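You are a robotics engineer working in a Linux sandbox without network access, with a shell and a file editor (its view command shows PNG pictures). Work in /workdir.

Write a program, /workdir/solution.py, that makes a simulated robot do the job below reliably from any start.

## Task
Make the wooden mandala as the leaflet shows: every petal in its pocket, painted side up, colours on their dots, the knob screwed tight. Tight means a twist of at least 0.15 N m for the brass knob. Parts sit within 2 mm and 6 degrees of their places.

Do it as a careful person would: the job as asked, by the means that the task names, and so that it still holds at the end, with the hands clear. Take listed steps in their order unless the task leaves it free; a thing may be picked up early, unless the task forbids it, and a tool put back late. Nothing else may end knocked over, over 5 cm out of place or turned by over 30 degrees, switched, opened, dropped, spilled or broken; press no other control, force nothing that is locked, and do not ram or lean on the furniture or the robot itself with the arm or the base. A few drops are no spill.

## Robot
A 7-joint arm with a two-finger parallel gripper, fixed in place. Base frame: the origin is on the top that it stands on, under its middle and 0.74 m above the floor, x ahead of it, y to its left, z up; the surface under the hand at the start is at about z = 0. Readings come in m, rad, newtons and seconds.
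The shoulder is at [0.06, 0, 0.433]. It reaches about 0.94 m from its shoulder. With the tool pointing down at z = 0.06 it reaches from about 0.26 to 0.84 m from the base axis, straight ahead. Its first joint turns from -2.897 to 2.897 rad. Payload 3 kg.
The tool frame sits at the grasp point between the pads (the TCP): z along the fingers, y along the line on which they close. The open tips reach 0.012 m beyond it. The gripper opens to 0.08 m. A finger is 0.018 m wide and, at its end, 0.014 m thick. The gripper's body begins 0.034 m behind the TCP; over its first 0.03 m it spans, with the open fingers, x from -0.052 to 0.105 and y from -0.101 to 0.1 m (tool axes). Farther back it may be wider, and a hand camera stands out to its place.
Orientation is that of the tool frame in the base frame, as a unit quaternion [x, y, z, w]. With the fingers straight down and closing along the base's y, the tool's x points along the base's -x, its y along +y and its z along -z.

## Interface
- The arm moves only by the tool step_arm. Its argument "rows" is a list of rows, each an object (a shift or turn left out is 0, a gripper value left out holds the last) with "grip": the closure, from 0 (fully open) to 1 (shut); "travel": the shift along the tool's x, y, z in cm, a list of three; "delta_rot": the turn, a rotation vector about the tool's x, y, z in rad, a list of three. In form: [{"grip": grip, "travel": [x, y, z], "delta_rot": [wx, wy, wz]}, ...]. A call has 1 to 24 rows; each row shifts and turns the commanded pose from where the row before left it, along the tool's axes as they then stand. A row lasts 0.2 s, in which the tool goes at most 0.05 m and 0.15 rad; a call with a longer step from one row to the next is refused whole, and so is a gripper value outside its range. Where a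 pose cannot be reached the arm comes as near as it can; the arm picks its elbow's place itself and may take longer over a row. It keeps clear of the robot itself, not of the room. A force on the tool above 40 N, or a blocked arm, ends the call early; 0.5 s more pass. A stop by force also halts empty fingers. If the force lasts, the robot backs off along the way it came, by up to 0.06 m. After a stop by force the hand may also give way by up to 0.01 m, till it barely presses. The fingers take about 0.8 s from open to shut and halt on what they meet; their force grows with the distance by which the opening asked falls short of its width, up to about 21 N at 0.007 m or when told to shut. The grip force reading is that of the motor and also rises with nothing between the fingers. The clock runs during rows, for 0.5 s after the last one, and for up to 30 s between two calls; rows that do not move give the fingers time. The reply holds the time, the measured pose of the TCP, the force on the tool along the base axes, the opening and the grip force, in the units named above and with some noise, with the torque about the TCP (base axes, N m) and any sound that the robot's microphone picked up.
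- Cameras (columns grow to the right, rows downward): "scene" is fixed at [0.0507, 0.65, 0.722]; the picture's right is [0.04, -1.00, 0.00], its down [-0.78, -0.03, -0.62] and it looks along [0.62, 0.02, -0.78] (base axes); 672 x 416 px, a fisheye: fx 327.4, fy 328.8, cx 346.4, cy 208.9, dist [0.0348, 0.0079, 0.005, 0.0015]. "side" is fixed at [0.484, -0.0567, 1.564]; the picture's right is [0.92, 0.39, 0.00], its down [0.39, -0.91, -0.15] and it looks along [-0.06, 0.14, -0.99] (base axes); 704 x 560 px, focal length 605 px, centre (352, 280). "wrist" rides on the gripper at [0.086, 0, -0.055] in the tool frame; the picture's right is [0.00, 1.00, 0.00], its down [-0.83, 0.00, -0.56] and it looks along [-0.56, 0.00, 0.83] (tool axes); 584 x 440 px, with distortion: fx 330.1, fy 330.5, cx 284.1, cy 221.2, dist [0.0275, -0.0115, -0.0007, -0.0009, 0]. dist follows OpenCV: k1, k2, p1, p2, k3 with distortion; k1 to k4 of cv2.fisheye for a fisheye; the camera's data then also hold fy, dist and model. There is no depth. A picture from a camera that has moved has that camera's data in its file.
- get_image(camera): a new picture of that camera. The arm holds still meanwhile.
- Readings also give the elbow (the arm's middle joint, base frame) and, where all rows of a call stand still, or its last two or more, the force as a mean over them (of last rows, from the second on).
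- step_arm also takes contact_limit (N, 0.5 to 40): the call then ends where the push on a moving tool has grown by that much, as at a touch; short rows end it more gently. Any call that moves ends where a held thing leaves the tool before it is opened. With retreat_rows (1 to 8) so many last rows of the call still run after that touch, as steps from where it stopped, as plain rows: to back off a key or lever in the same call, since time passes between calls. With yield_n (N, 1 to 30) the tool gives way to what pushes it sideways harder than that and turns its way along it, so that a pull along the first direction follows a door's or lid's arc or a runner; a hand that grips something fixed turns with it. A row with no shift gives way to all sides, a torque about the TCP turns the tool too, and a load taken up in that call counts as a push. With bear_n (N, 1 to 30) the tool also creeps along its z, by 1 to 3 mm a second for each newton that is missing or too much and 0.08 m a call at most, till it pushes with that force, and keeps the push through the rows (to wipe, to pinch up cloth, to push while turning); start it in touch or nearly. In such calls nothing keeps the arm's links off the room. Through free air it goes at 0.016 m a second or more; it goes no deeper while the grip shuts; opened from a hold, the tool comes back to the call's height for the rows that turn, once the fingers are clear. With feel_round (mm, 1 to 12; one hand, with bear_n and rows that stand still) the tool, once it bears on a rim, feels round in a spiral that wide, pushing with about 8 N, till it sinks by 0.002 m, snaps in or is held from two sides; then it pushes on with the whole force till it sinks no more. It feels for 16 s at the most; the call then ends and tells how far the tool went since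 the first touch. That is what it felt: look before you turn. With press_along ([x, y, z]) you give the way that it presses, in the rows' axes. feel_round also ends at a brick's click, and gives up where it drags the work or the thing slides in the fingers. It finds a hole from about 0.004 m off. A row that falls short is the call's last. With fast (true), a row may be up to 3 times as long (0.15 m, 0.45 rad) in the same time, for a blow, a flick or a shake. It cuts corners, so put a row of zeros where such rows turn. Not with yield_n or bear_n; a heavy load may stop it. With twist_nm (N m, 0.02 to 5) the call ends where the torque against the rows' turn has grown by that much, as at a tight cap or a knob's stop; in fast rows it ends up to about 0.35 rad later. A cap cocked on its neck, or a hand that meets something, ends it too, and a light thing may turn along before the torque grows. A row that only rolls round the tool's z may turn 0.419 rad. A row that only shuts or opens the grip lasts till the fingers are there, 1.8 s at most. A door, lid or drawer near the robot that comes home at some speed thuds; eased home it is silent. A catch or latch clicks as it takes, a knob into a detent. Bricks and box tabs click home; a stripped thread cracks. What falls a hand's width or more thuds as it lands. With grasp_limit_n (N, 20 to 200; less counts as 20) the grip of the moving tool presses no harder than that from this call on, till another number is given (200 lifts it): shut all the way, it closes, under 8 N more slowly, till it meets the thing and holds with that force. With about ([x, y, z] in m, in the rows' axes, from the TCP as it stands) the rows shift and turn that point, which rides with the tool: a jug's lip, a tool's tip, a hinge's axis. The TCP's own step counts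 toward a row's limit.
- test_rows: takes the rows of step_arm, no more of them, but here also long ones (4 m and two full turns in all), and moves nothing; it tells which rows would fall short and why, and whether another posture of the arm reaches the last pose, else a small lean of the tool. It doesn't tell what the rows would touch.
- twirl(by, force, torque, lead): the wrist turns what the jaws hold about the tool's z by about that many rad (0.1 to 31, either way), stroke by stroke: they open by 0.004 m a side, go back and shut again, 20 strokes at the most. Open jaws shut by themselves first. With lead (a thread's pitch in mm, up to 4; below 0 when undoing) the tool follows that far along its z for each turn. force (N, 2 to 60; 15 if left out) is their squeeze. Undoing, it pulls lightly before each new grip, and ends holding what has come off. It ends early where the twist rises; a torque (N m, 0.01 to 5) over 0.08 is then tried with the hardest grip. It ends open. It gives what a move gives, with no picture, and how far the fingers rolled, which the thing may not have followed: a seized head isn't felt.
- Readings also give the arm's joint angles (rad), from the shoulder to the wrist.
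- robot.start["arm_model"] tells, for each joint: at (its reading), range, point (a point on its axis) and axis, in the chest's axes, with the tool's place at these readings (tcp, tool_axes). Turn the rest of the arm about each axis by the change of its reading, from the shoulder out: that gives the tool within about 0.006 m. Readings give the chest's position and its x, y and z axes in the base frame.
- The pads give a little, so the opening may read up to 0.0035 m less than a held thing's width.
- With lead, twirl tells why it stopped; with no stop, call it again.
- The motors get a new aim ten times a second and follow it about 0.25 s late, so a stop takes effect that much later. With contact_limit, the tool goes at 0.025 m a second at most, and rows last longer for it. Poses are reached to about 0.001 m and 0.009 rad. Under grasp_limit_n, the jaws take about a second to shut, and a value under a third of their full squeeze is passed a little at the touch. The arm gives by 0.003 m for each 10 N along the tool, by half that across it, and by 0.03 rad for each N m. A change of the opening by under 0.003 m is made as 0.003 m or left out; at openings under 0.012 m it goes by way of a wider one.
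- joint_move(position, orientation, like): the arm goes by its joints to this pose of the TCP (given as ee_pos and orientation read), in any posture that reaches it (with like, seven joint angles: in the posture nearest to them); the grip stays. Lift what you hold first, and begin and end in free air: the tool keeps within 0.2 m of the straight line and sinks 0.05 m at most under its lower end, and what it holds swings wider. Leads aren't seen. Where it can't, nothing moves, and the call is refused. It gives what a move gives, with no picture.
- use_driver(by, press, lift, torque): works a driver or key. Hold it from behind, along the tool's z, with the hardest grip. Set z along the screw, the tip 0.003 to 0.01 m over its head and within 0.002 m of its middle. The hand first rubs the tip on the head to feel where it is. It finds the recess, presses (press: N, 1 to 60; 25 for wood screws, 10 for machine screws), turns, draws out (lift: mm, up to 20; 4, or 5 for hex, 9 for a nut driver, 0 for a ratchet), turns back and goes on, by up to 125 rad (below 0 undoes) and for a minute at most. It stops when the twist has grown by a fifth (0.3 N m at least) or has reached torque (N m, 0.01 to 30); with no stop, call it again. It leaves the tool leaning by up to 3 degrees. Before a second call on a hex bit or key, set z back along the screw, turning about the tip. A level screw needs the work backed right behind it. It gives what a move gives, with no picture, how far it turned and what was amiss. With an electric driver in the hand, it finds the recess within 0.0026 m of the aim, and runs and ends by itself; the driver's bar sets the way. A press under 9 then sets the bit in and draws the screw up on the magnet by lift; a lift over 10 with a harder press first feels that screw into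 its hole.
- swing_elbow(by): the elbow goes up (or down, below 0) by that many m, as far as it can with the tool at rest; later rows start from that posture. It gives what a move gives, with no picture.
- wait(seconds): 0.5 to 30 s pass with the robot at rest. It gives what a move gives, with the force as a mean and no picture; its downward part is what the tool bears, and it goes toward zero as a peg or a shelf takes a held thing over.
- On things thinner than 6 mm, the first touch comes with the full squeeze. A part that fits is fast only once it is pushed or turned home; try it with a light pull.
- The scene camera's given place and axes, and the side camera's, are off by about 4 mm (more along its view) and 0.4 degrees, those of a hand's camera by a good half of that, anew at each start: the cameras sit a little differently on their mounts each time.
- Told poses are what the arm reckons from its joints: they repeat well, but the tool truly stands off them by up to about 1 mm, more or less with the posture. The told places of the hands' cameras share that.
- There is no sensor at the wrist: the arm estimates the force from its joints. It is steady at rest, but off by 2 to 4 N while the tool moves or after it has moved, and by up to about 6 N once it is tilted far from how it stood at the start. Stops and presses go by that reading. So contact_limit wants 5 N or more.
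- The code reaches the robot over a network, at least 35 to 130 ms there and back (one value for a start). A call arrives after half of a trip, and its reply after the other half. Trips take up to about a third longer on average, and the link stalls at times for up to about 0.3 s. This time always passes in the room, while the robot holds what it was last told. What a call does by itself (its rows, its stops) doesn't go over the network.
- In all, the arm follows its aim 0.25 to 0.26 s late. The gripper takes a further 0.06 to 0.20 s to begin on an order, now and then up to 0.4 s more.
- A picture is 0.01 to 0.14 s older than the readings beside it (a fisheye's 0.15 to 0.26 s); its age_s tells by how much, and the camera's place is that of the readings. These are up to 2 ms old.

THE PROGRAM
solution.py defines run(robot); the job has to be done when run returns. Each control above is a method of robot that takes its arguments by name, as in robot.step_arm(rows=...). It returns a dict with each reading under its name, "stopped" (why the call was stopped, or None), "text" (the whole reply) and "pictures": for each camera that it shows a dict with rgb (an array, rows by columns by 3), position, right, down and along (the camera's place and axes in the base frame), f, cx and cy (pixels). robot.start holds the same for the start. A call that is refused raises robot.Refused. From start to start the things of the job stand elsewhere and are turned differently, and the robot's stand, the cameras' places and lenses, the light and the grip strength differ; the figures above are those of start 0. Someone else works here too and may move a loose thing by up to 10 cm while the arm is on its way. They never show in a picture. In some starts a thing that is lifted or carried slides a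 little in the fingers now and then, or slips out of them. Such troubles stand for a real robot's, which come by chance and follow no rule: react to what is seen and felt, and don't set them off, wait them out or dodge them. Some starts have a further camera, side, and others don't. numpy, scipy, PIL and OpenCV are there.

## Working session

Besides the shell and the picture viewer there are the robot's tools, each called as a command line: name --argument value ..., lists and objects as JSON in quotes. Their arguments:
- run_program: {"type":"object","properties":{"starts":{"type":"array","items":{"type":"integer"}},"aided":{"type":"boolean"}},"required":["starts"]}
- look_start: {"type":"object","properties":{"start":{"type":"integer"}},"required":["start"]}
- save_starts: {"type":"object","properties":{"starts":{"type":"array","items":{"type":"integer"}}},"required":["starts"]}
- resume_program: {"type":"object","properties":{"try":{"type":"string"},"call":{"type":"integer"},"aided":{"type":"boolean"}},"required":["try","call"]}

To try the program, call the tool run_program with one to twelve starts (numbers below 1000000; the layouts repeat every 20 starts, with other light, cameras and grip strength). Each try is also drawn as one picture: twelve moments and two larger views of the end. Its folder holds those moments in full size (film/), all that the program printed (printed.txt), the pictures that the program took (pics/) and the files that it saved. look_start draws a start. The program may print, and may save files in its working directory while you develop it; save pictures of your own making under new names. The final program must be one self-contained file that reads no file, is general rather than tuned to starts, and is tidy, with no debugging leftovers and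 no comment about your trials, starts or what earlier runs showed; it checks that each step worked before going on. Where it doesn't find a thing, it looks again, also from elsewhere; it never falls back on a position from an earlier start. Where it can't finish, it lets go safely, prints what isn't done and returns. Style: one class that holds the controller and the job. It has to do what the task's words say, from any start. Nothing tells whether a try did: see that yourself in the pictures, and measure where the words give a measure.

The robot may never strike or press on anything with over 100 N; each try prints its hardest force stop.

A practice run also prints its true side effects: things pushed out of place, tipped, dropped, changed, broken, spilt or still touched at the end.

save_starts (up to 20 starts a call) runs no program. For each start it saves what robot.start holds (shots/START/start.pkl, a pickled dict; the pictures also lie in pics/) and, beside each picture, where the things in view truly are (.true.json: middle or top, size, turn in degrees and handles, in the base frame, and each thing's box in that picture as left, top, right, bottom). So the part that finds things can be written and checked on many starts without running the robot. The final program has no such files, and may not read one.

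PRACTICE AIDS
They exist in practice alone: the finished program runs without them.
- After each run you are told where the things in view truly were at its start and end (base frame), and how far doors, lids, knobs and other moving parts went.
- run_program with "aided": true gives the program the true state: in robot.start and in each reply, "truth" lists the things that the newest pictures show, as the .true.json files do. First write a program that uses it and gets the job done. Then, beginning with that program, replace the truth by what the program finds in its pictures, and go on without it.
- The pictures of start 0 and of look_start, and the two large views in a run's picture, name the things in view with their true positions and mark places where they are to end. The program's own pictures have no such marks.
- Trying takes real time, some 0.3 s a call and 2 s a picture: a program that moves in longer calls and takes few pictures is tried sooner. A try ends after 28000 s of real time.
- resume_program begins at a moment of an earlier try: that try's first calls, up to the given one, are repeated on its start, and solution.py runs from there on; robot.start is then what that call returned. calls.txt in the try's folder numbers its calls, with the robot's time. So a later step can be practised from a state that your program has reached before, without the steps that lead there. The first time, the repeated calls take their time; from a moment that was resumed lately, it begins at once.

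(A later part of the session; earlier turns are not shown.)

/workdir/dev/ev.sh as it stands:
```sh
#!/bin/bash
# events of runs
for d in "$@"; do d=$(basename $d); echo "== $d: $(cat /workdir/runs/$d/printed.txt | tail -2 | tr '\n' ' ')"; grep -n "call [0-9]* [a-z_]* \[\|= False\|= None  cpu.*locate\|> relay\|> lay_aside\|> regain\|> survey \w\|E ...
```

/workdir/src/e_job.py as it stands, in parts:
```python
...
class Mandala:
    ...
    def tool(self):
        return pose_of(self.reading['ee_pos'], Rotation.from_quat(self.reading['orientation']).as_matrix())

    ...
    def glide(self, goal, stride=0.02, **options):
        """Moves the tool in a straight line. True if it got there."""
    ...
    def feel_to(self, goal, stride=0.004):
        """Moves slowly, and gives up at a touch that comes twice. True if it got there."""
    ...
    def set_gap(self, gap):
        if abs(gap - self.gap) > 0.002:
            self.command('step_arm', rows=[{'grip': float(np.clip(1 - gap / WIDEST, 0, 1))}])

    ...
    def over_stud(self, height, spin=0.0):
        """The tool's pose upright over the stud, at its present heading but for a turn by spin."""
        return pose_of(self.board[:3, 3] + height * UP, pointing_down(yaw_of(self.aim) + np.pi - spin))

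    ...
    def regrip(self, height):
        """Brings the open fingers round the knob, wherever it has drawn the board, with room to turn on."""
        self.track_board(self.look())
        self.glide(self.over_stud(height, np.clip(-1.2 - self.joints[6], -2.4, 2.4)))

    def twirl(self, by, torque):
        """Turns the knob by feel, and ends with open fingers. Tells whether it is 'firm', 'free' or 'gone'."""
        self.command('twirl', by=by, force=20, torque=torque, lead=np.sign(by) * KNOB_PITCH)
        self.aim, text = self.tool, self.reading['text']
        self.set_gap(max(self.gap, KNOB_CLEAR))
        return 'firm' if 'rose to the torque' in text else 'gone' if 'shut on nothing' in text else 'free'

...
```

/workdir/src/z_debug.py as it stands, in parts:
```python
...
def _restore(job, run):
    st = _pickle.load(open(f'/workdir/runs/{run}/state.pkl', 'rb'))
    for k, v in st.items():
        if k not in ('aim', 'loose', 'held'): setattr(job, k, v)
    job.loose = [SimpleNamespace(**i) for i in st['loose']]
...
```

run_program --starts '[138,125,126,127,128,131,132,133,134,136,137,139]'

```text
start 138: the program ran to its end; ended at 808 s after 484 calls; force stops 0; side effects: none; picture: runs/034_start138/film.png
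truly, at the start (base frame, m): red petal middle [0.501, 0.235, 0.008], turned -72.0 degrees; orange petal middle [0.117, -0.204, 0.008], turned -42.0 degrees; yellow petal middle [0.586, 0.306, 0.008], turned -109.0 degrees; green petal middle [0.317, -0.143, 0.008], turned -124.0 degrees; blue petal middle [0.757, 0.164, 0.008], turned 60.0 degrees; purple petal middle [0.186, -0.015, 0.008], turned -56.0 degrees; pink petal middle [0.677, 0.203, 0.008], turned 79.0 degrees; dotted petal middle [0.363, 0.298, 0.01], turned 89.0 degrees; dotted petal middle [0.347, -0.252, 0.01], turned -155.0 degrees; dotted petal middle [0.59, 0.161, 0.01], turned -146.0 degrees; dotted petal middle [0.238, -0.248, 0.01], turned 167.0 degrees; dotted petal middle [0.641, 0.125, 0.01], turned -29.0 degrees; dotted petal middle [0.307, -0.358, 0.01], turned -60.0 degrees; dotted petal middle [0.55, 0.422, 0.01], turned -33.0 degrees; scalloped disc middle [0.216, -0.419, 0.006], turned -138.0 degrees; brass knob middle [0.25, -0.173, 0.009], turned 117.0 degrees
truly, at the end (base frame, m): red petal middle [0.475, -0.023, 0.025], turned -45.0 degrees; orange petal middle [0.393, -0.052, 0.025], turned -97.0 degrees; yellow petal middle [0.319, -0.006, 0.025], turned -148.0 degrees; green petal middle [0.309, 0.081, 0.025], turned 162.0 degrees; blue petal middle [0.371, 0.142, 0.025], turned 109.0 degrees; purple petal middle [0.457, 0.132, 0.025], turned 58.0 degrees; pink petal middle [0.503, 0.059, 0.025], turned 7.0 degrees; dotted petal middle [0.409, 0.096, 0.027], turned 84.0 degrees; dotted petal middle [0.378, 0.006, 0.027], turned -122.0 degrees; dotted petal middle [0.42, 0.002, 0.027], turned -70.0 degrees; dotted petal middle [0.355, 0.043, 0.027], turned -173.0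 degrees; dotted petal middle [0.45, 0.031, 0.027], turned -19.0 degrees; dotted petal middle [0.445, 0.073, 0.027], turned 32.0 degrees; dotted petal middle [0.37, 0.083, 0.027], turned 135.0 degrees; scalloped disc middle [0.404, 0.047, 0.042], turned -58.0 degrees; brass knob middle [0.404, 0.048, 0.057], turned -93.0 degrees
The mandala is done.

start 125: the program ran to its end; ended at 864 s after 491 calls; force stops 0; side effects: none; picture: runs/034_start125/film.png
truly, at the start (base frame, m): red petal middle [0.338, 0.402, 0.008], turned -25.0 degrees; orange petal middle [0.228, -0.043, 0.008], turned -115.0 degrees; yellow petal middle [0.601, 0.448, 0.008], turned 82.0 degrees; green petal middle [0.327, -0.038, 0.008], turned -5.0 degrees; blue petal middle [0.214, 0.624, 0.008], turned -89.0 degrees; purple petal middle [0.567, -0.109, 0.008], turned -157.0 degrees; pink petal middle [0.355, 0.566, 0.008], turned 103.0 degrees; dotted petal middle [0.245, 0.542, 0.01], turned 16.0 degrees; dotted petal middle [0.314, -0.15, 0.01], turned 138.0 degrees; dotted petal middle [0.232, 0.449, 0.01], turned 35.0 degrees; dotted petal middle [0.178, -0.195, 0.01], turned 18.0 degrees; dotted petal middle [0.485, 0.527, 0.01], turned -130.0 degrees; dotted petal middle [0.404, -0.102, 0.01], turned -98.0 degrees; dotted petal middle [0.356, 0.485, 0.01], turned 77.0 degrees; scalloped disc middle [0.382, -0.259, 0.006], turned -99.0 degrees; brass knob middle [0.493, -0.201, 0.009], turned 149.0 degrees
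truly, at the end (base frame, m): red petal middle [0.403, 0.169, 0.025], turned -1.0 degrees; orange petal middle [0.365, 0.092, 0.025], turned -52.0 degrees; yellow petal middle [0.28, 0.073, 0.025], turned -103.0 degrees; green petal middle [0.212, 0.128, 0.025], turned -154.0 degrees; blue petal middle [0.213, 0.215, 0.025], turned 154.0 degrees; purple petal middle [0.281, 0.268, 0.025], turned 103.0 degrees; pink petal middle [0.365, 0.248, 0.025], turned 51.0 degrees; dotted petal middle [0.272, 0.133, 0.027], turned -129.0 degrees; dotted petal middle [0.254, 0.171, 0.027], turned 180.0 degrees; dotted petal middle [0.346, 0.149, 0.027], turned -26.0 degrees; dotted petal middle [0.272, 0.209, 0.027], turned 127.0 degrees; dotted petal middle [0.313, 0.123, 0.027], turned -77.0 degrees; dotted petal middle [0.347, 0.191, 0.027], turned 25.0 degrees; dotted petal middle [0.314, 0.218, 0.027], turned 77.0 degrees; scalloped disc middle [0.303, 0.171, 0.042], turned -14.0 degrees; brass knob middle [0.302, 0.17, 0.057], turned 65.0 degrees
The mandala is done.

start 126: the program ran to its end; ended at 855 s after 475 calls; force stops 0; side effects: none; picture: runs/034_start126/film.png
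truly, at the start (base frame, m): red petal middle [0.406, 0.04, 0.008], turned -36.0 degrees; orange petal middle [0.214, -0.61, 0.008], turned -11.0 degrees; yellow petal middle [0.399, -0.167, 0.008], turned -8.0 degrees; green petal middle [0.12, -0.435, 0.008], turned -42.0 degrees; blue petal middle [0.578, -0.195, 0.008], turned -83.0 degrees; purple petal middle [-0.018, -0.317, 0.008], turned -67.0 degrees; pink petal middle [0.496, 0.082, 0.008], turned -101.0 degrees; dotted petal middle [0.358, 0.133, 0.01], turned 88.0 degrees; dotted petal middle [0.044, -0.382, 0.01], turned 153.0 degrees; dotted petal middle [0.534, -0.111, 0.01], turned -21.0 degrees; dotted petal middle [-0.117, -0.241, 0.01], turned -32.0 degrees; dotted petal middle [0.214, 0.023, 0.01], turned 14.0 degrees; dotted petal middle [0.029, -0.687, 0.01], turned -113.0 degrees; dotted petal middle [0.377, -0.064, 0.01], turned 73.0 degrees; scalloped disc middle [0.018, -0.584, 0.006], turned 43.0 degrees; brass knob middle [0.041, -0.51, 0.009], turned 117.0 degrees
truly, at the end (base frame, m): red petal middle [0.264, -0.306, 0.025], turned -45.0 degrees; orange petal middle [0.183, -0.335, 0.025], turned -97.0 degrees; yellow petal middle [0.109, -0.287, 0.025], turned -148.0 degrees; green petal middle [0.1, -0.201, 0.025], turned 160.0 degrees; blue petal middle [0.162, -0.14, 0.025], turned 109.0 degrees; purple petal middle [0.248, -0.15, 0.025], turned 58.0 degrees; pink petal middle [0.294, -0.224, 0.025], turned 6.0 degrees; dotted petal middle [0.211, -0.281, 0.027], turned -71.0 degrees; dotted petal middle [0.2, -0.185, 0.027], turned 83.0 degrees; dotted petal middle [0.168, -0.276, 0.027], turned -123.0 degrees; dotted petal middle [0.241, -0.251, 0.027], turned -19.0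 degrees; dotted petal middle [0.236, -0.209, 0.027], turned 32.0 degrees; dotted petal middle [0.146, -0.239, 0.027], turned -174.0 degrees; dotted petal middle [0.16, -0.2, 0.027], turned 135.0 degrees; scalloped disc middle [0.194, -0.235, 0.042], turned 173.0 degrees; brass knob middle [0.194, -0.234, 0.057], turned -6.0 degrees
The mandala is done.

start 127: the program ran to its end; ended at 981 s after 587 calls; force stops 0; side effects: none; picture: runs/034_start127/film.png
truly, at the start (base frame, m): red petal middle [0.022, 0.313, 0.008], turned -177.0 degrees; orange petal middle [0.304, -0.367, 0.008], turned -156.0 degrees; yellow petal middle [0.149, 0.37, 0.008], turned -3.0 degrees; green petal middle [0.404, -0.128, 0.008], turned -1.0 degrees; blue petal middle [0.382, 0.259, 0.008], turned -1.0 degrees; purple petal middle [0.114, -0.176, 0.008], turned 15.0 degrees; pink petal middle [0.537, 0.378, 0.008], turned 33.0 degrees; dotted petal middle [0.44, 0.336, 0.01], turned 10.0 degrees; dotted petal middle [0.214, -0.146, 0.01], turned 35.0 degrees; dotted petal middle [0.454, 0.511, 0.01], turned -11.0 degrees; dotted petal middle [0.423, -0.204, 0.01], turned -26.0 degrees; dotted petal middle [0.247, 0.261, 0.01], turned -97.0 degrees; dotted petal middle [0.328, -0.153, 0.01], turned 111.0 degrees; dotted petal middle [0.303, 0.39, 0.01], turned 160.0 degrees; scalloped disc middle [0.58, -0.336, 0.006], turned 105.0 degrees; brass knob middle [0.508, -0.185, 0.009], turned -172.0 degrees
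truly, at the end (base frame, m): red petal middle [0.402, 0.071, 0.025], turned 0.0 degrees; orange petal middle [0.365, -0.007, 0.025], turned -51.0 degrees; yellow petal middle [0.28, -0.026, 0.025], turned -103.0 degrees; green petal middle [0.211, 0.028, 0.025], turned -154.0 degrees; blue petal middle [0.211, 0.115, 0.025], turned 154.0 degrees; purple petal middle [0.279, 0.17, 0.025], turned 103.0 degrees; pink petal middle [0.364, 0.15, 0.025], turned 51.0 degrees; dotted petal middle [0.312, 0.024, 0.027], turned -77.0 degrees; dotted petal middle [0.346, 0.092, 0.027], turned 25.0 degrees; dotted petal middle [0.346, 0.051, 0.027], turned -26.0 degrees; dotted petal middle [0.272, 0.033, 0.027], turned -128.0 degrees; dotted petal middle [0.252, 0.072, 0.027], turned 180.0 degrees; dotted petal middle [0.271, 0.109, 0.027], turned 129.0 degrees; dotted petal middle [0.312, 0.119, 0.027], turned 77.0 degrees; scalloped disc middle [0.302, 0.072, 0.042], turned -90.0 degrees; brass knob middle [0.302, 0.072, 0.057], turned 108.0 degrees
The mandala is done.

start 128: the program ran to its end; ended at 832 s after 487 calls; force stops 0; side effects: none; picture: runs/034_start128/film.png
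truly, at the start (base frame, m): red petal middle [0.502, 0.436, 0.008], turned -122.0 degrees; orange petal middle [0.231, -0.034, 0.008], turned -172.0 degrees; yellow petal middle [0.397, 0.575, 0.008], turned 169.0 degrees; green petal middle [0.369, -0.16, 0.008], turned -65.0 degrees; blue petal middle [0.269, 0.372, 0.008], turned -111.0 degrees; purple petal middle [0.225, -0.108, 0.008], turned -16.0 degrees; pink petal middle [0.216, 0.635, 0.008], turned 87.0 degrees; dotted petal middle [0.146, 0.396, 0.01], turned 114.0 degrees; dotted petal middle [0.351, -0.058, 0.01], turned 113.0 degrees; dotted petal middle [0.256, 0.522, 0.01], turned -78.0 degrees; dotted petal middle [0.082, -0.144, 0.01], turned -3.0 degrees; dotted petal middle [0.404, 0.366, 0.01], turned 112.0 degrees; dotted petal middle [0.538, -0.109, 0.01], turned -115.0 degrees; dotted petal middle [0.047, 0.502, 0.01], turned -81.0 degrees; scalloped disc middle [0.468, -0.226, 0.006], turned -12.0 degrees; brass knob middle [0.424, -0.079, 0.009], turned -97.0 degrees
truly, at the end (base frame, m): red petal middle [0.402, 0.169, 0.025], turned -1.0 degrees; orange petal middle [0.364, 0.091, 0.025], turned -52.0 degrees; yellow petal middle [0.278, 0.072, 0.025], turned -103.0 degrees; green petal middle [0.21, 0.127, 0.025], turned -155.0 degrees; blue petal middle [0.211, 0.214, 0.025], turned 154.0 degrees; purple petal middle [0.279, 0.267, 0.025], turned 102.0 degrees; pink petal middle [0.364, 0.248, 0.025], turned 51.0 degrees; dotted petal middle [0.312, 0.218, 0.027], turned 77.0 degrees; dotted petal middle [0.252, 0.17, 0.027], turned 180.0 degrees; dotted petal middle [0.27, 0.132, 0.027], turned -129.0 degrees; dotted petal middle [0.311, 0.122, 0.027], turned -78.0 degrees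; dotted petal middle [0.345, 0.191, 0.027], turned 25.0 degrees; dotted petal middle [0.345, 0.148, 0.027], turned -26.0 degrees; dotted petal middle [0.271, 0.208, 0.027], turned 128.0 degrees; scalloped disc middle [0.301, 0.169, 0.042], turned 64.0 degrees; brass knob middle [0.301, 0.17, 0.057], turned -179.0 degrees
The mandala is done.

start 131: the program ran to its end; ended at 937 s after 525 calls; force stops 0; side effects: none; picture: runs/034_start131/film.png
truly, at the start (base frame, m): red petal middle [0.219, 0.298, 0.008], turned -137.0 degrees; orange petal middle [0.547, -0.221, 0.008], turned 52.0 degrees; yellow petal middle [0.1, 0.257, 0.008], turned -96.0 degrees; green petal middle [0.355, -0.122, 0.008], turned -106.0 degrees; blue petal middle [0.506, 0.367, 0.008], turned 133.0 degrees; pink petal middle [0.322, 0.296, 0.008], turned -10.0 degrees; dotted petal middle [0.407, 0.386, 0.01], turned -106.0 degrees; dotted petal middle [0.256, -0.16, 0.01], turned 13.0 degrees; dotted petal middle [0.286, 0.473, 0.01], turned 96.0 degrees; dotted petal middle [0.222, -0.292, 0.01], turned 29.0 degrees; dotted petal middle [0.236, 0.438, 0.01], turned 105.0 degrees; dotted petal middle [0.348, -0.198, 0.01], turned -22.0 degrees; dotted petal middle [0.153, 0.497, 0.01], turned -93.0 degrees; scalloped disc middle [0.401, -0.299, 0.006], turned 93.0 degrees; brass knob middle [0.311, -0.298, 0.009], turned 168.0 degrees; leaflet middle [0.564, 0.061, 0.133], turned -90.0 degrees
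truly, at the end (base frame, m): red petal middle [0.402, 0.068, 0.025], turned 0.0 degrees; orange petal middle [0.364, -0.01, 0.025], turned -51.0 degrees; yellow petal middle [0.279, -0.03, 0.025], turned -103.0 degrees; green petal middle [0.211, 0.024, 0.025], turned -154.0 degrees; blue petal middle [0.211, 0.111, 0.025], turned 155.0 degrees; purple petal middle [0.279, 0.166, 0.025], turned 103.0 degrees; pink petal middle [0.363, 0.147, 0.025], turned 52.0 degrees; dotted petal middle [0.312, 0.02, 0.027], turned -77.0 degrees; dotted petal middle [0.271, 0.107, 0.027], turned 129.0 degrees; dotted petal middle [0.346, 0.089, 0.027], turned 25.0 degrees; dotted petal middle [0.253, 0.068, 0.027], turned -180.0 degrees; dotted petal middle [0.345, 0.047, 0.027], turned -26.0 degrees; dotted petal middle [0.271, 0.03, 0.027], turned -129.0 degrees; dotted petal middle [0.312, 0.116, 0.027], turned 77.0 degrees; scalloped disc middle [0.301, 0.068, 0.042], turned -90.0 degrees; brass knob middle [0.301, 0.068, 0.057], turned -21.0 degrees
The mandala is done.

start 132: the program ran to its end; ended at 1045 s after 588 calls; force stops 1, the hardest at 40 N; side effects: none; picture: runs/034_start132/film.png
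truly, at the start (base frame, m): red petal middle [0.36, 0.235, 0.008], turned 134.0 degrees; orange petal middle [0.113, -0.578, 0.008], turned 129.0 degrees; yellow petal middle [0.594, 0.003, 0.008], turned -127.0 degrees; green petal middle [0.136, -0.474, 0.008], turned 20.0 degrees; blue petal middle [0.495, -0.05, 0.008], turned -53.0 degrees; purple petal middle [-0.055, -0.199, 0.008], turned -51.0 degrees; pink petal middle [0.309, 0.104, 0.008], turned 34.0 degrees; dotted petal middle [0.444, -0.076, 0.01], turned -41.0 degrees; dotted petal middle [0.111, -0.28, 0.01], turned -171.0 degrees; dotted petal middle [0.453, 0.072, 0.01], turned 125.0 degrees; dotted petal middle [-0.113, -0.319, 0.01], turned -46.0 degrees; dotted petal middle [0.381, 0.059, 0.01], turned 21.0 degrees; dotted petal middle [-0.007, -0.367, 0.01], turned -44.0 degrees; dotted petal middle [0.647, -0.156, 0.01], turned -87.0 degrees; scalloped disc middle [0.195, -0.387, 0.006], turned 45.0 degrees; brass knob middle [-0.003, -0.438, 0.009], turned -163.0 degrees
truly, at the end (base frame, m): red petal middle [0.333, -0.235, 0.025], turned -45.0 degrees; orange petal middle [0.251, -0.264, 0.025], turned -97.0 degrees; yellow petal middle [0.178, -0.217, 0.025], turned -148.0 degrees; green petal middle [0.168, -0.131, 0.025], turned 161.0 degrees; blue petal middle [0.23, -0.069, 0.025], turned 109.0 degrees; purple petal middle [0.316, -0.078, 0.025], turned 58.0 degrees; pink petal middle [0.362, -0.153, 0.025], turned 6.0 degrees; dotted petal middle [0.214, -0.169, 0.027], turned -174.0 degrees; dotted petal middle [0.236, -0.205, 0.027], turned -122.0 degrees; dotted petal middle [0.229, -0.129, 0.027], turned 134.0 degrees; dotted petal middle [0.269, -0.115, 0.027],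 turned 83.0 degrees; dotted petal middle [0.308, -0.18, 0.027], turned -20.0 degrees; dotted petal middle [0.279, -0.21, 0.027], turned -71.0 degrees; dotted petal middle [0.305, -0.138, 0.027], turned 33.0 degrees; scalloped disc middle [0.262, -0.164, 0.042], turned 148.0 degrees; brass knob middle [0.262, -0.164, 0.057], turned 131.0 degrees
The mandala is done.

start 133: the program ran to its end; ended at 845 s after 493 calls; force stops 0; side effects: none; picture: runs/034_start133/film.png
truly, at the start (base frame, m): red petal middle [0.103, 0.274, 0.008], turned 149.0 degrees; orange petal middle [0.497, -0.248, 0.008], turned 63.0 degrees; yellow petal middle [0.416, 0.579, 0.008], turned -128.0 degrees; green petal middle [0.509, -0.097, 0.008], turned 121.0 degrees; blue petal middle [0.47, 0.477, 0.008], turned 51.0 degrees; purple petal middle [0.396, -0.247, 0.008], turned -130.0 degrees; pink petal middle [0.324, 0.38, 0.008], turned 35.0 degrees; dotted petal middle [0.124, 0.63, 0.01], turned -155.0 degrees; dotted petal middle [0.215, -0.029, 0.01], turned -17.0 degrees; dotted petal middle [0.234, 0.432, 0.01], turned -27.0 degrees; dotted petal middle [0.283, -0.195, 0.01], turned -36.0 degrees; dotted petal middle [0.282, 0.506, 0.01], turned -85.0 degrees; dotted petal middle [0.397, -0.007, 0.01], turned 10.0 degrees; dotted petal middle [0.371, 0.472, 0.01], turned 142.0 degrees; scalloped disc middle [0.331, -0.094, 0.006], turned -2.0 degrees; brass knob middle [0.222, -0.116, 0.009], turned 96.0 degrees
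truly, at the end (base frame, m): red petal middle [0.402, 0.168, 0.025], turned -1.0 degrees; orange petal middle [0.364, 0.091, 0.025], turned -52.0 degrees; yellow petal middle [0.279, 0.072, 0.025], turned -103.0 degrees; green petal middle [0.212, 0.127, 0.025], turned -155.0 degrees; blue petal middle [0.212, 0.214, 0.025], turned 154.0 degrees; purple petal middle [0.281, 0.268, 0.025], turned 102.0 degrees; pink petal middle [0.365, 0.247, 0.025], turned 51.0 degrees; dotted petal middle [0.313, 0.121, 0.027], turned -77.0 degrees; dotted petal middle [0.272, 0.208, 0.027], turned 128.0 degrees; dotted petal middle [0.346, 0.191, 0.027], turned 25.0 degrees; dotted petal middle [0.346, 0.148, 0.027], turned -27.0 degrees; dotted petal middle [0.271, 0.131, 0.027], turned -129.0 degrees; dotted petal middle [0.254, 0.17, 0.027], turned 180.0 degrees; dotted petal middle [0.313, 0.217, 0.027], turned 77.0 degrees; scalloped disc middle [0.301, 0.169, 0.042], turned 64.0 degrees; brass knob middle [0.302, 0.169, 0.057], turned 149.0 degrees
The mandala is done.

start 134: the program ran to its end; ended at 907 s after 534 calls; force stops 0; side effects: none; picture: runs/034_start134/film.png
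truly, at the start (base frame, m): red petal middle [0.027, 0.366, 0.008], turned -103.0 degrees; orange petal middle [0.298, -0.083, 0.008], turned -19.0 degrees; yellow petal middle [0.218, 0.493, 0.008], turned -132.0 degrees; green petal middle [0.397, 0.06, 0.008], turned 167.0 degrees; blue petal middle [0.416, 0.673, 0.008], turned 144.0 degrees; purple petal middle [0.199, -0.05, 0.008], turned 22.0 degrees; pink petal middle [0.31, 0.481, 0.008], turned 5.0 degrees; dotted petal middle [0.23, 0.601, 0.01], turned -75.0 degrees; dotted petal middle [0.428, -0.065, 0.01], turned -84.0 degrees; dotted petal middle [0.12, 0.588, 0.01], turned 155.0 degrees; dotted petal middle [0.242, -0.179, 0.01], turned -75.0 degrees; dotted petal middle [0.482, 0.55, 0.01], turned 1.0 degrees; dotted petal middle [0.481, -0.025, 0.01], turned -86.0 degrees; dotted petal middle [0.415, 0.455, 0.01], turned -116.0 degrees; scalloped disc middle [0.502, -0.122, 0.006], turned -66.0 degrees; brass knob middle [0.355, -0.013, 0.009], turned -139.0 degrees
truly, at the end (base frame, m): red petal middle [0.401, 0.269, 0.025], turned 0.0 degrees; orange petal middle [0.363, 0.191, 0.025], turned -51.0 degrees; yellow petal middle [0.279, 0.172, 0.025], turned -103.0 degrees; green petal middle [0.21, 0.227, 0.025], turned -155.0 degrees; blue petal middle [0.211, 0.313, 0.025], turned 154.0 degrees; purple petal middle [0.278, 0.367, 0.025], turned 103.0 degrees; pink petal middle [0.363, 0.348, 0.025], turned 51.0 degrees; dotted petal middle [0.311, 0.221, 0.027], turned -77.0 degrees; dotted petal middle [0.345, 0.248, 0.027], turned -25.0 degrees; dotted petal middle [0.27, 0.307, 0.027], turned 128.0 degrees; dotted petal middle [0.252, 0.27, 0.027], turned 180.0 degrees; dotted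 petal middle [0.345, 0.291, 0.027], turned 26.0 degrees; dotted petal middle [0.312, 0.317, 0.027], turned 77.0 degrees; dotted petal middle [0.27, 0.231, 0.027], turned -128.0 degrees; scalloped disc middle [0.301, 0.27, 0.042], turned -12.0 degrees; brass knob middle [0.301, 0.27, 0.057], turned 0.0 degrees
The mandala is done.

start 136: the program ran to its end; ended at 855 s after 491 calls; force stops 0; side effects: none; picture: runs/034_start136/film.png
truly, at the start (base frame, m): red petal middle [0.02, 0.275, 0.008], turned 39.0 degrees; orange petal middle [0.287, -0.348, 0.008], turned 141.0 degrees; yellow petal middle [0.378, 0.404, 0.008], turned -110.0 degrees; green petal middle [0.388, -0.132, 0.008], turned -68.0 degrees; blue petal middle [0.254, 0.454, 0.008], turned -164.0 degrees; purple petal middle [0.108, -0.15, 0.008], turned 28.0 degrees; pink petal middle [0.387, 0.286, 0.008], turned -122.0 degrees; dotted petal middle [0.22, 0.264, 0.01], turned 118.0 degrees; dotted petal middle [0.463, -0.248, 0.01], turned -123.0 degrees; dotted petal middle [0.054, 0.371, 0.01], turned -74.0 degrees; dotted petal middle [0.173, -0.241, 0.01], turned 7.0 degrees; dotted petal middle [0.262, 0.341, 0.01], turned -156.0 degrees; dotted petal middle [0.244, -0.127, 0.01], turned 110.0 degrees; dotted petal middle [0.17, 0.564, 0.01], turned 119.0 degrees; scalloped disc middle [0.37, -0.232, 0.006], turned -167.0 degrees; brass knob middle [0.571, -0.246, 0.009], turned 135.0 degrees
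truly, at the end (base frame, m): red petal middle [0.402, 0.07, 0.025], turned 0.0 degrees; orange petal middle [0.364, -0.008, 0.025], turned -52.0 degrees; yellow petal middle [0.279, -0.028, 0.025], turned -103.0 degrees; green petal middle [0.211, 0.026, 0.025], turned -154.0 degrees; blue petal middle [0.211, 0.113, 0.025], turned 154.0 degrees; purple petal middle [0.279, 0.167, 0.025], turned 103.0 degrees; pink petal middle [0.364, 0.148, 0.025], turned 51.0 degrees; dotted petal middle [0.313, 0.117, 0.027], turned 77.0 degrees; dotted petal middle [0.346, 0.049, 0.027], turned -26.0 degrees; dotted petal middle [0.312, 0.022, 0.027], turned -77.0 degrees; dotted petal middle [0.271, 0.108, 0.027], turned 129.0 degrees; dotted petal middle [0.27, 0.032, 0.027], turned -129.0 degrees; dotted petal middle [0.253, 0.07, 0.027], turned -180.0 degrees; dotted petal middle [0.345, 0.091, 0.027], turned 26.0 degrees; scalloped disc middle [0.301, 0.07, 0.042], turned -13.0 degrees; brass knob middle [0.301, 0.07, 0.057], turned 32.0 degrees
The mandala is done.

start 137: the program ran to its end; ended at 908 s after 511 calls; force stops 0; side effects: none; picture: runs/034_start137/film.png
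truly, at the start (base frame, m): red petal middle [0.682, 0.198, 0.008], turned 93.0 degrees; orange petal middle [0.223, -0.312, 0.008], turned -44.0 degrees; yellow petal middle [0.255, 0.209, 0.008], turned 74.0 degrees; green petal middle [0.145, -0.488, 0.008], turned -70.0 degrees; blue petal middle [0.403, 0.121, 0.008], turned 23.0 degrees; purple petal middle [0.008, -0.169, 0.008], turned -79.0 degrees; pink petal middle [0.477, 0.058, 0.008], turned 125.0 degrees; dotted petal middle [0.541, 0.139, 0.01], turned -102.0 degrees; dotted petal middle [0.122, -0.165, 0.01], turned 39.0 degrees; dotted petal middle [0.412, 0.322, 0.01], turned 86.0 degrees; dotted petal middle [-0.047, -0.392, 0.01], turned 44.0 degrees; dotted petal middle [0.568, -0.023, 0.01], turned -37.0 degrees; dotted petal middle [0.259, -0.428, 0.01], turned -117.0 degrees; dotted petal middle [0.682, -0.043, 0.01], turned 36.0 degrees; scalloped disc middle [0.176, -0.399, 0.006], turned -27.0 degrees; brass knob middle [0.254, -0.554, 0.009], turned -146.0 degrees
truly, at the end (base frame, m): red petal middle [0.405, -0.163, 0.025], turned -45.0 degrees; orange petal middle [0.323, -0.192, 0.025], turned -96.0 degrees; yellow petal middle [0.248, -0.146, 0.025], turned -148.0 degrees; green petal middle [0.239, -0.059, 0.025], turned 161.0 degrees; blue petal middle [0.301, 0.002, 0.025], turned 109.0 degrees; purple petal middle [0.388, -0.008, 0.025], turned 58.0 degrees; pink petal middle [0.433, -0.082, 0.025], turned 6.0 degrees; dotted petal middle [0.299, -0.058, 0.027], turned 135.0 degrees; dotted petal middle [0.286, -0.098, 0.027], turned -174.0 degrees; dotted petal middle [0.308, -0.134, 0.027], turned -122.0 degrees; dotted petal middle [0.34, -0.044, 0.027], turned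 83.0 degrees; dotted petal middle [0.35, -0.139, 0.027], turned -71.0 degrees; dotted petal middle [0.381, -0.109, 0.027], turned -19.0 degrees; dotted petal middle [0.375, -0.067, 0.027], turned 32.0 degrees; scalloped disc middle [0.334, -0.092, 0.042], turned 97.0 degrees; brass knob middle [0.334, -0.093, 0.057], turned 0.0 degrees
The mandala is done.

start 139: the program ran to its end; ended at 908 s after 528 calls; force stops 0; side effects: none; picture: runs/034_start139/film.png
truly, at the start (base frame, m): red petal middle [0.639, -0.46, 0.008], turned -92.0 degrees; orange petal middle [0.024, -0.254, 0.008], turned -94.0 degrees; yellow petal middle [0.657, -0.388, 0.008], turned 1.0 degrees; green petal middle [0.115, -0.486, 0.008], turned 104.0 degrees; blue petal middle [0.575, -0.245, 0.008], turned 76.0 degrees; purple petal middle [0.14, -0.161, 0.008], turned -126.0 degrees; pink petal middle [0.671, -0.245, 0.008], turned 153.0 degrees; dotted petal middle [0.769, -0.145, 0.01], turned -106.0 degrees; dotted petal middle [0.193, -0.244, 0.01], turned 83.0 degrees; dotted petal middle [0.568, -0.325, 0.01], turned -17.0 degrees; dotted petal middle [-0.051, -0.213, 0.01], turned 132.0 degrees; dotted petal middle [0.616, -0.138, 0.01], turned 45.0 degrees; dotted petal middle [0.142, -0.298, 0.01], turned -100.0 degrees; dotted petal middle [0.763, -0.396, 0.01], turned 174.0 degrees; scalloped disc middle [-0.044, -0.533, 0.006], turned -52.0 degrees; brass knob middle [0.041, -0.613, 0.009], turned -10.0 degrees
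truly, at the end (base frame, m): red petal middle [0.369, -0.401, 0.025], turned -90.0 degrees; orange petal middle [0.291, -0.363, 0.025], turned -142.0 degrees; yellow petal middle [0.272, -0.278, 0.025], turned 167.0 degrees; green petal middle [0.326, -0.21, 0.025], turned 116.0 degrees; blue petal middle [0.413, -0.21, 0.025], turned 64.0 degrees; purple petal middle [0.467, -0.278, 0.025], turned 13.0 degrees; pink petal middle [0.447, -0.363, 0.025], turned -39.0 degrees; dotted petal middle [0.321, -0.312, 0.027], turned -167.0 degrees; dotted petal middle [0.331, -0.27, 0.027], turned 142.0 degrees; dotted petal middle [0.369, -0.252, 0.027], turned 90.0 degrees; dotted petal middle [0.417, -0.312, 0.027], turned -13.0 degrees; dotted petal middle [0.407, -0.271, 0.027], turned 38.0 degrees; dotted petal middle [0.391, -0.345, 0.027], turned -64.0 degrees; dotted petal middle [0.348, -0.344, 0.027], turned -116.0 degrees; scalloped disc middle [0.369, -0.3, 0.042], turned 0.0 degrees; brass knob middle [0.369, -0.301, 0.057], turned 10.0 degrees
The mandala is done.
```

```bash
cd /workdir; for d in runs/034_*; do echo "== $d refused $(grep -c REFUSED $d/trace.txt) touches $(grep -c 'call.*changed by as much' $d/trace.txt) offposture $(grep -c 'posture off' $d/trace.txt)"; N=60 W=150 dev/ev.sh $d | grep -v "TOUCH\|> review\|sits\|^==\|changed by as\|> relay" ; done
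```

```text
== runs/034_start125 refused 3 touches 3 offposture 8
701: call 483 twirl [0.3015, 0.1705, 0.0611] gap 0.0415 0.1 the twist at the wrist rose to the torque asked for rolled: 0.192', 'strokes: 2'
== runs/034_start126 refused 3 touches 6 offposture 7
73: - confirm green view = False 
74: < pick_up = False 
672: call 467 twirl [0.1938, -0.234, 0.0609] gap 0.0422 0.1 the twist at the wrist rose to the torque asked for rolled: 0.541', 'strokes: 2'
== runs/034_start127 refused 2 touches 12 offposture 3
109: - confirm yellow view = False 
110: < pick_up = False 
319: call 188 joint_move [0.2506, -0.2061, 0.0876] gap 0.0 19.6 the held thing left the tool; the commanded pose is now the measured o ['stopped: the 
320: - travel [ 0.672 0.508 0.14 2.552 2.476 -0.109 -0.335] = False 
321: < insert = False 
486: call 288 joint_move [0.4495, 0.2888, 0.0731] gap 0.0 22.4 the held thing left the tool; the commanded pose is now the measured o ['stopped: the h
487: - travel [ 0.544 0.446 -0.108 2.753 2.451 0.072 0.241] = False 
488: < insert = False 
522: < insert = False 
523: > lay_aside @458.1
833: call 579 twirl [0.3012, 0.0718, 0.062] gap 0.0418 0.1 the twist at the wrist rose to the torque asked for rolled: 0.384', 'strokes: 2'
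== runs/034_start128 refused 3 touches 4 offposture 4
673: call 479 twirl [0.3007, 0.171, 0.0694] gap 0.041 0.1 the twist at the wrist rose to the torque asked for rolled: 2.269', 'strokes: 3'
== runs/034_start131 refused 4 touches 7 offposture 5
757: call 517 twirl [0.3011, 0.0678, 0.0623] gap 0.0428 0.1 the twist at the wrist rose to the torque asked for rolled: 0.733', 'strokes: 2'
== runs/034_start132 refused 1 touches 5 offposture 5
137: call 81 [0.1179, -0.5835, 0.0705] gap 0.0308 0.2 row 3: the held thing left the tool; the commanded pose is ['stopped in row 3: the held thing le
141: < insert = False 
155: > survey orange @135.5
192: > turn_over orange @161.7
229: > turn_over orange @211.1
262: > turn_over orange @251.6
268: call 154 [-0.2289, -0.2882, 0.0196] gap 0.0424 36.1 row 1: the held thing left the tool; the commanded pose is ['mean force: [-0.84, 0.95, 4.45]'
383: call 218 [0.3032, 0.1003, 0.0747] gap 0.0 28.6 row 3: the held thing left the tool; the commanded pose is ['stopped in row 3: the held thing left
384: < pick_up = False 
814: call 490 [-0.0034, -0.4377, 0.0647] gap 0.0 19.0 row 3: the held thing left the tool; the commanded pose is ['stopped in row 3: the held thing le
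815: < pick_up = False 
867: call 579 [0.262, -0.1643, 0.0608] gap 0.042 0.1 row 24: the force on the tool passed its limit at 40 N (the ['stops so far: 1, the hardest at 40 
868: call 580 twirl [0.2625, -0.1638, 0.0607] gap 0.0416 0.1 the twist at the wrist rose to the torque asked for rolled: 0.209', 'strokes: 2'
== runs/034_start133 refused 2 touches 4 offposture 7
695: call 485 twirl [0.3016, 0.1696, 0.0623] gap 0.0422 0.0 the twist at the wrist rose to the torque asked for rolled: 0.559', 'strokes: 2'
== runs/034_start134 refused 2 touches 5 offposture 1
151: < pick_up = False 
217: call 119 [0.395, 0.2699, 0.0587] gap 0.0128 0.2 row 8: the held thing left the tool; the commanded pose is ['stopped in row 8: the held thing lef
219: - close_in <395.3 269.8 43.2 y-0.1 l179.8> = False [-0.21 0.22 15.63 -0.35 -4.66 -3.94] 
220: < insert = False 
741: call 440 [0.3554, -0.0137, 0.066] gap 0.0 21.4 row 3: the held thing left the tool; the commanded pose is ['stopped in row 3: the held thing left
742: < pick_up = False 
792: call 526 twirl [0.301, 0.27, 0.062] gap 0.0415 0.1 the twist at the wrist rose to the torque asked for rolled: 0.192', 'strokes: 2'
== runs/034_start136 refused 1 touches 5 offposture 2
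560: - confirm dotted view = False 
561: < pick_up = False 
700: call 483 twirl [0.3017, 0.07, 0.0694] gap 0.0415 0.0 the twist at the wrist rose to the torque asked for rolled: 2.583', 'strokes: 3'
== runs/034_start137 refused 1 touches 9 offposture 3
467: < insert = False 
468: > lay_aside @433.3
717: call 503 twirl [0.334, -0.0929, 0.0636] gap 0.0425 0.1 the twist at the wrist rose to the torque asked for rolled: 0.279', 'strokes: 2'
== runs/034_start138 refused 1 touches 3 offposture 2
104: - confirm yellow view = False 
105: < pick_up = False 
339: call 187 [0.755, 0.1593, 0.0706] gap 0.0314 0.3 row 3: the held thing left the tool; the commanded pose is ['stopped in row 3: the held thing lef
343: < insert = False 
350: > survey blue @281.6
733: call 476 twirl [0.4051, 0.0479, 0.0623] gap 0.0422 0.0 the twist at the wrist rose to the torque asked for rolled: 0.559', 'strokes: 2'
== runs/034_start139 refused 0 touches 6 offposture 2
302: - confirm blue view = False 
303: < pick_up = False 
305: > survey blue @274.1
572: < insert = False 
573: > lay_aside @518.0
750: call 520 twirl [0.3683, -0.3006, 0.0618] gap 0.0416 0.2 the twist at the wrist rose to the torque asked for rolled: 0.209', 'strokes: 2'
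```

```bash
cd /workdir; for s in 128 132; do echo "=== $s"; awk '/> fit knob/{p=1} p' runs/034_start$s/trace.txt | grep -v "shut 0.026\|pic \|travel\|note_parts" | tail -32 | cut -c1-250; done; tail -22 runs/034_start128/calls.txt | cut -c1-200
```

```text
=== 128
        REFUSED joint_move it found no way there; nothing moved
        fit knob 0.87 <301.5 169.7 100.3 y-70.7 l0.3> [ 0.6 -0.2  0.1  0.  -0.   0. ]
    - track_held view = True <-0.6 -0.2 13.7 y179.8 l179.8> world <301.5 169.7 100.3 y-70.7 l0.3> cpu 0.0
    - track_board view = True <301.9 169.9 0.1 y-25.8 l0.0> cpu 0.1
    - close_in <301.9 170.5 71.8 y109.0 l179.8> = True [-0.12  0.6   0.51  1.37 -0.74 -2.26] cpu 0.0
        call 415 step_arm [0.3016, 0.1707, 0.0699] F [1.0, -0.2, 1.6] [0.15, -0.05, 0.05] gap 0.0273 20.5 stopped in row 4: the force on the tool changed by as much as was aske 
        call 416 step_arm [0.3016, 0.1707, 0.0699] F [0.7, 0.1, 1.9] [0.13, -0.05, 0.04] gap 0.0273 21.1 stopped in row 4: the force on the tool changed by as much as was aske 
    - feel_to <301.6 170.2 62.2 y109.0 l179.8> 0.001 = False  cpu 0.0
  < insert = True  cpu 0.2
  > screw_down {name=knob pose=<0.0 0.0 48.0 y0.0 l0.0> filled=False} @606.0
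      shut 0.0273 21.2
      shut 0.0274 21.0
      shut 0.0273 20.6
      shut 0.027 20.8
      shut 0.0272 20.5
      shut 0.0274 21.2
      shut 0.0274 21.0
      shut 0.027 21.2
      shut 0.027 20.9
      shut 0.0272 21.3
      shut 0.0272 21.1
    - track_board view = True <301.6 169.8 0.2 y-26.1 l0.0> cpu 0.0
      call 479 twirl [0.3007, 0.171, 0.0694] F [0.3, 0.1, 0.5] [0.11, 0.11, 0.0] gap 0.041 0.1 the twist at the wrist rose to the torque asked for ['mean force: [0.24, 0.12, 0.54]', 'fingers rolled: 2.269', 'strokes: 3', 'stopped: the twist at the wr
    - track_board view = True <301.0 169.7 0.3 y-26.2 l0.0> cpu 0.1
      shut 0.0273 20.9
    > verify {name=knob pose=<0.0 0.0 48.0 y0.0 l0.0> filled=False} @830.0
      - track_board view = True <300.8 169.9 0.2 y-26.2 l0.0> cpu 0.1
          fit knob 0.93 <300.9 169.9 48.7 y-26.2 l0.0> [-0.   0.   0.5 -0.  -0.  -0. ]
      - sits {name=knob pose=<0.0 0.0 48.0 y0.0 l0.0> filled=True} view = True  cpu 0.0
    < verify = True  cpu 0.1
  < screw_down = True  cpu 1.0
< fit = True  cpu 3.0
=== 132
    - track_held view = True <-1.0 0.1 12.8 y67.4 l179.9> world <262.6 -163.7 100.6 y-64.0 l0.3> cpu 0.0
    - track_board view = True <262.5 -164.4 0.0 y-19.3 l0.0> cpu 0.1
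    - close_in <263.6 -164.2 70.8 y3.1 l179.9> = True [ 0.22  0.32  0.39 -2.44 -0.22 -6.33] cpu 0.0
        call 513 step_arm [0.2638, -0.164, 0.0691] F [-1.7, -1.6, 1.3] [0.34, -0.16, 0.01] gap 0.0264 36.7 stopped in row 4: the force on the tool changed by as much as was aske 
        call 514 step_arm [0.2638, -0.164, 0.0691] F [-1.4, -1.4, 1.9] [0.38, -0.17, 0.0] gap 0.0264 36.9 stopped in row 3: the force on the tool changed by as much as was aske 
    - feel_to <263.6 -164.1 61.3 y3.3 l179.9> 0.001 = False  cpu 0.0
  < insert = True  cpu 0.3
  > screw_down {name=knob pose=<0.0 0.0 48.0 y0.0 l0.0> filled=False} @795.7
      shut 0.0272 17.7
      shut 0.0276 17.6
      shut 0.0276 17.1
      shut 0.0272 17.6
      shut 0.027 18.5
      shut 0.0274 17.7
      shut 0.0276 17.6
      shut 0.0274 17.7
      shut 0.0272 17.2
      shut 0.0272 17.3
    - track_board view = True <262.5 -164.4 -0.0 y-19.5 l0.0> cpu 0.0
      call 577 twirl [0.2626, -0.1641, 0.0678] F [-1.1, 0.0, 1.5] [0.1, -0.16, -0.03] gap 0.042 0.1 None ['mean force: [-1.19, -0.09, 1.43]', 'fingers rolled: 3.002', 'strokes: 2']
    - track_board view = True <262.1 -164.0 -0.3 y-19.5 l0.1> cpu 0.0
      call 579 step_arm [0.262, -0.1643, 0.0608] F [-1.3, -0.3, 0.6] [0.32, -0.15, 0.03] gap 0.042 0.1 stopped in row 24: the force on the tool passed its limit at 40 N (the ['stops so far: 1, the hardest at 40 N', 'stopped in row 24: the force on th
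      call 580 twirl [0.2625, -0.1638, 0.0607] F [-1.7, -1.5, 0.3] [0.23, -0.37, 0.01] gap 0.0416 0.1 the twist at the wrist rose to the torque asked for ['mean force: [-1.62, -1.39, 0.41]', 'stops so far: 1, the hardest at 40 N', 'fingers rolled: 0.
    - track_board view = True <262.2 -164.2 -0.1 y-19.5 l0.0> cpu 0.0
      shut 0.0272 21.3
    > verify {name=knob pose=<0.0 0.0 48.0 y0.0 l0.0> filled=False} @1043.6
      - track_board view = True <262.8 -163.9 0.2 y-19.5 l0.0> cpu 0.0
          fit knob 0.90 <262.8 -163.9 48.6 y-19.5 l0.0> [ 0.   0.   0.4 -0.  -0.  -0. ]
      - sits {name=knob pose=<0.0 0.0 48.0 y0.0 l0.0> filled=True} view = True  cpu 0.0
    < verify = True  cpu 0.1
  < screw_down = True  cpu 1.0
< fit = True  cpu 7.2
463 770.5 s step_arm
464 771.5 s step_arm
465 776.9 s step_arm
466 778.1 s step_arm
467 783.5 s step_arm
468 784.4 s step_arm
469 789.8 s step_arm
470 790.8 s step_arm
471 796.2 s step_arm
472 798.0 s step_arm
473 803.4 s step_arm
474 803.4 s get_image
475 805.5 s step_arm
476 821.1 s twirl
477 821.2 s get_image
478 825.2 s step_arm
479 826.2 s step_arm
480 827.8 s step_arm
481 828.8 s step_arm
482 830.0 s step_arm
483 830.0 s get_image
484 831.6 s step_arm
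```

```bash
cd /workdir; cat > dev/EXP.py <<'E'
def experiment(job, r):
    import os
    run = open('/workdir/dev/RUN').read().strip()
    _restore(job, run)
    def state(tag):
        t = r.get_image(camera='wrist').get('truth') or []
        t = t['things'] if isinstance(t, dict) else t
        k = [x for x in t if 'knob' in x['name']]
        print(tag, 'knob', k[0]['yaw'] if k else None, 'others', [x['yaw'] for x in t if 'petal' in x['name']][:5], np.round(job.tool[2, 3], 4))
        return k
    job.set_gap(0.05)
    print(state('start'))
    job.glide(job.over_stud(0.1)); job.feel_to(job.over_stud(0.064))
    for torque in (0.12, 0.15, 0.18, 0.21, 0.25, 0.3):
        job.regrip(0.064)
        s = job.twirl(0.8, torque)
        state(f'{torque} {s} ' + [l for l in job.reading['text'].split('\n') if 'rolled' in l][0])
E
echo 034_start128 > dev/RUN; tail -1 runs/034_start128/calls.txt
```

```text
484 831.6 s step_arm
```

resume_program --try "034_start128" --call 484 --aided true

```text
start 128: the program ran to its end; ended at 922 s after 28 calls; force stops 0; side effects: none; picture: runs/035_start128/film.png
truly, at the start (base frame, m): red petal middle [0.502, 0.436, 0.008], turned -122.0 degrees; orange petal middle [0.231, -0.034, 0.008], turned -172.0 degrees; yellow petal middle [0.397, 0.575, 0.008], turned 169.0 degrees; green petal middle [0.369, -0.16, 0.008], turned -65.0 degrees; blue petal middle [0.269, 0.372, 0.008], turned -111.0 degrees; purple petal middle [0.225, -0.108, 0.008], turned -16.0 degrees; pink petal middle [0.216, 0.635, 0.008], turned 87.0 degrees; dotted petal middle [0.146, 0.396, 0.01], turned 114.0 degrees; dotted petal middle [0.351, -0.058, 0.01], turned 113.0 degrees; dotted petal middle [0.256, 0.522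, 0.01], turned -78.0 degrees; dotted petal middle [0.082, -0.144, 0.01], turned -3.0 degrees; dotted petal middle [0.404, 0.366, 0.01], turned 112.0 degrees; dotted petal middle [0.538, -0.109, 0.01], turned -115.0 degrees; dotted petal middle [0.047, 0.502, 0.01], turned -81.0 degrees; scalloped disc middle [0.468, -0.226, 0.006], turned -12.0 degrees; brass knob middle [0.424, -0.079, 0.009], turned -97.0 degrees
truly, at the end (base frame, m): red petal middle [0.401, 0.169, 0.025], turned -1.0 degrees; orange petal middle [0.363, 0.091, 0.025], turned -52.0 degrees; yellow petal middle [0.278, 0.072, 0.025], turned -104.0 degrees; green petal middle [0.21, 0.127, 0.025], turned -155.0 degrees; blue petal middle [0.211, 0.214, 0.025], turned 154.0 degrees; purple petal middle [0.279, 0.267, 0.025], turned 103.0 degrees; pink petal middle [0.364, 0.247, 0.025], turned 50.0 degrees; dotted petal middle [0.312, 0.217, 0.027], turned 76.0 degrees; dotted petal middle [0.253, 0.17, 0.027], turned -180.0 degrees; dotted petal middle [0.27, 0.132, 0.027], turned -130.0 degrees; dotted petal middle [0.312, 0.122, 0.027], turned -77.0 degrees; dotted petal middle [0.345, 0.19, 0.027], turned 25.0 degrees; dotted petal middle [0.538, -0.109, 0.01], turned -115.0 degrees; dotted petal middle [0.271, 0.208, 0.027], turned 128.0 degrees; scalloped disc middle [0.301, 0.169, 0.042], turned 64.0 degrees; brass knob middle [0.301, 0.17, 0.057], turned 179.0 degrees
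start knob 179.0 others [-1.0, -52.0, -104.0, -155.0, 154.0] 0.1644
[{'name': 'brass knob', 'centre': [0.301, 0.169, 0.057], 'size': [0.028, 0.028, 0.017], 'yaw': 179.0, 'tilt': 0, 'foot_top_z': [0.048, 0.065]}]
0.12 firm fingers rolled: 0.035 knob 179.0 others [-1.0, -52.0, -104.0, -155.0, 154.0] 0.064
0.15 firm fingers rolled: 0.332 knob 179.0 others [-1.0, -52.0, -104.0, -155.0, 154.0] 0.0648
0.18 firm fingers rolled: 0.244 knob 179.0 others [-1.0, -52.0, -104.0, -155.0, 154.0] 0.0644
0.21 free fingers rolled: 0.803 knob 179.0 others [-1.0, -52.0, -104.0, -155.0, 154.0] 0.0643
0.25 firm fingers rolled: 0.175 knob 179.0 others [-1.0, -52.0, -104.0, -155.0, 154.0] 0.0639
0.3 free fingers rolled: 0.803 knob 179.0 others [-1.0, -52.0, -104.0, -155.0, 154.0] 0.0649
```

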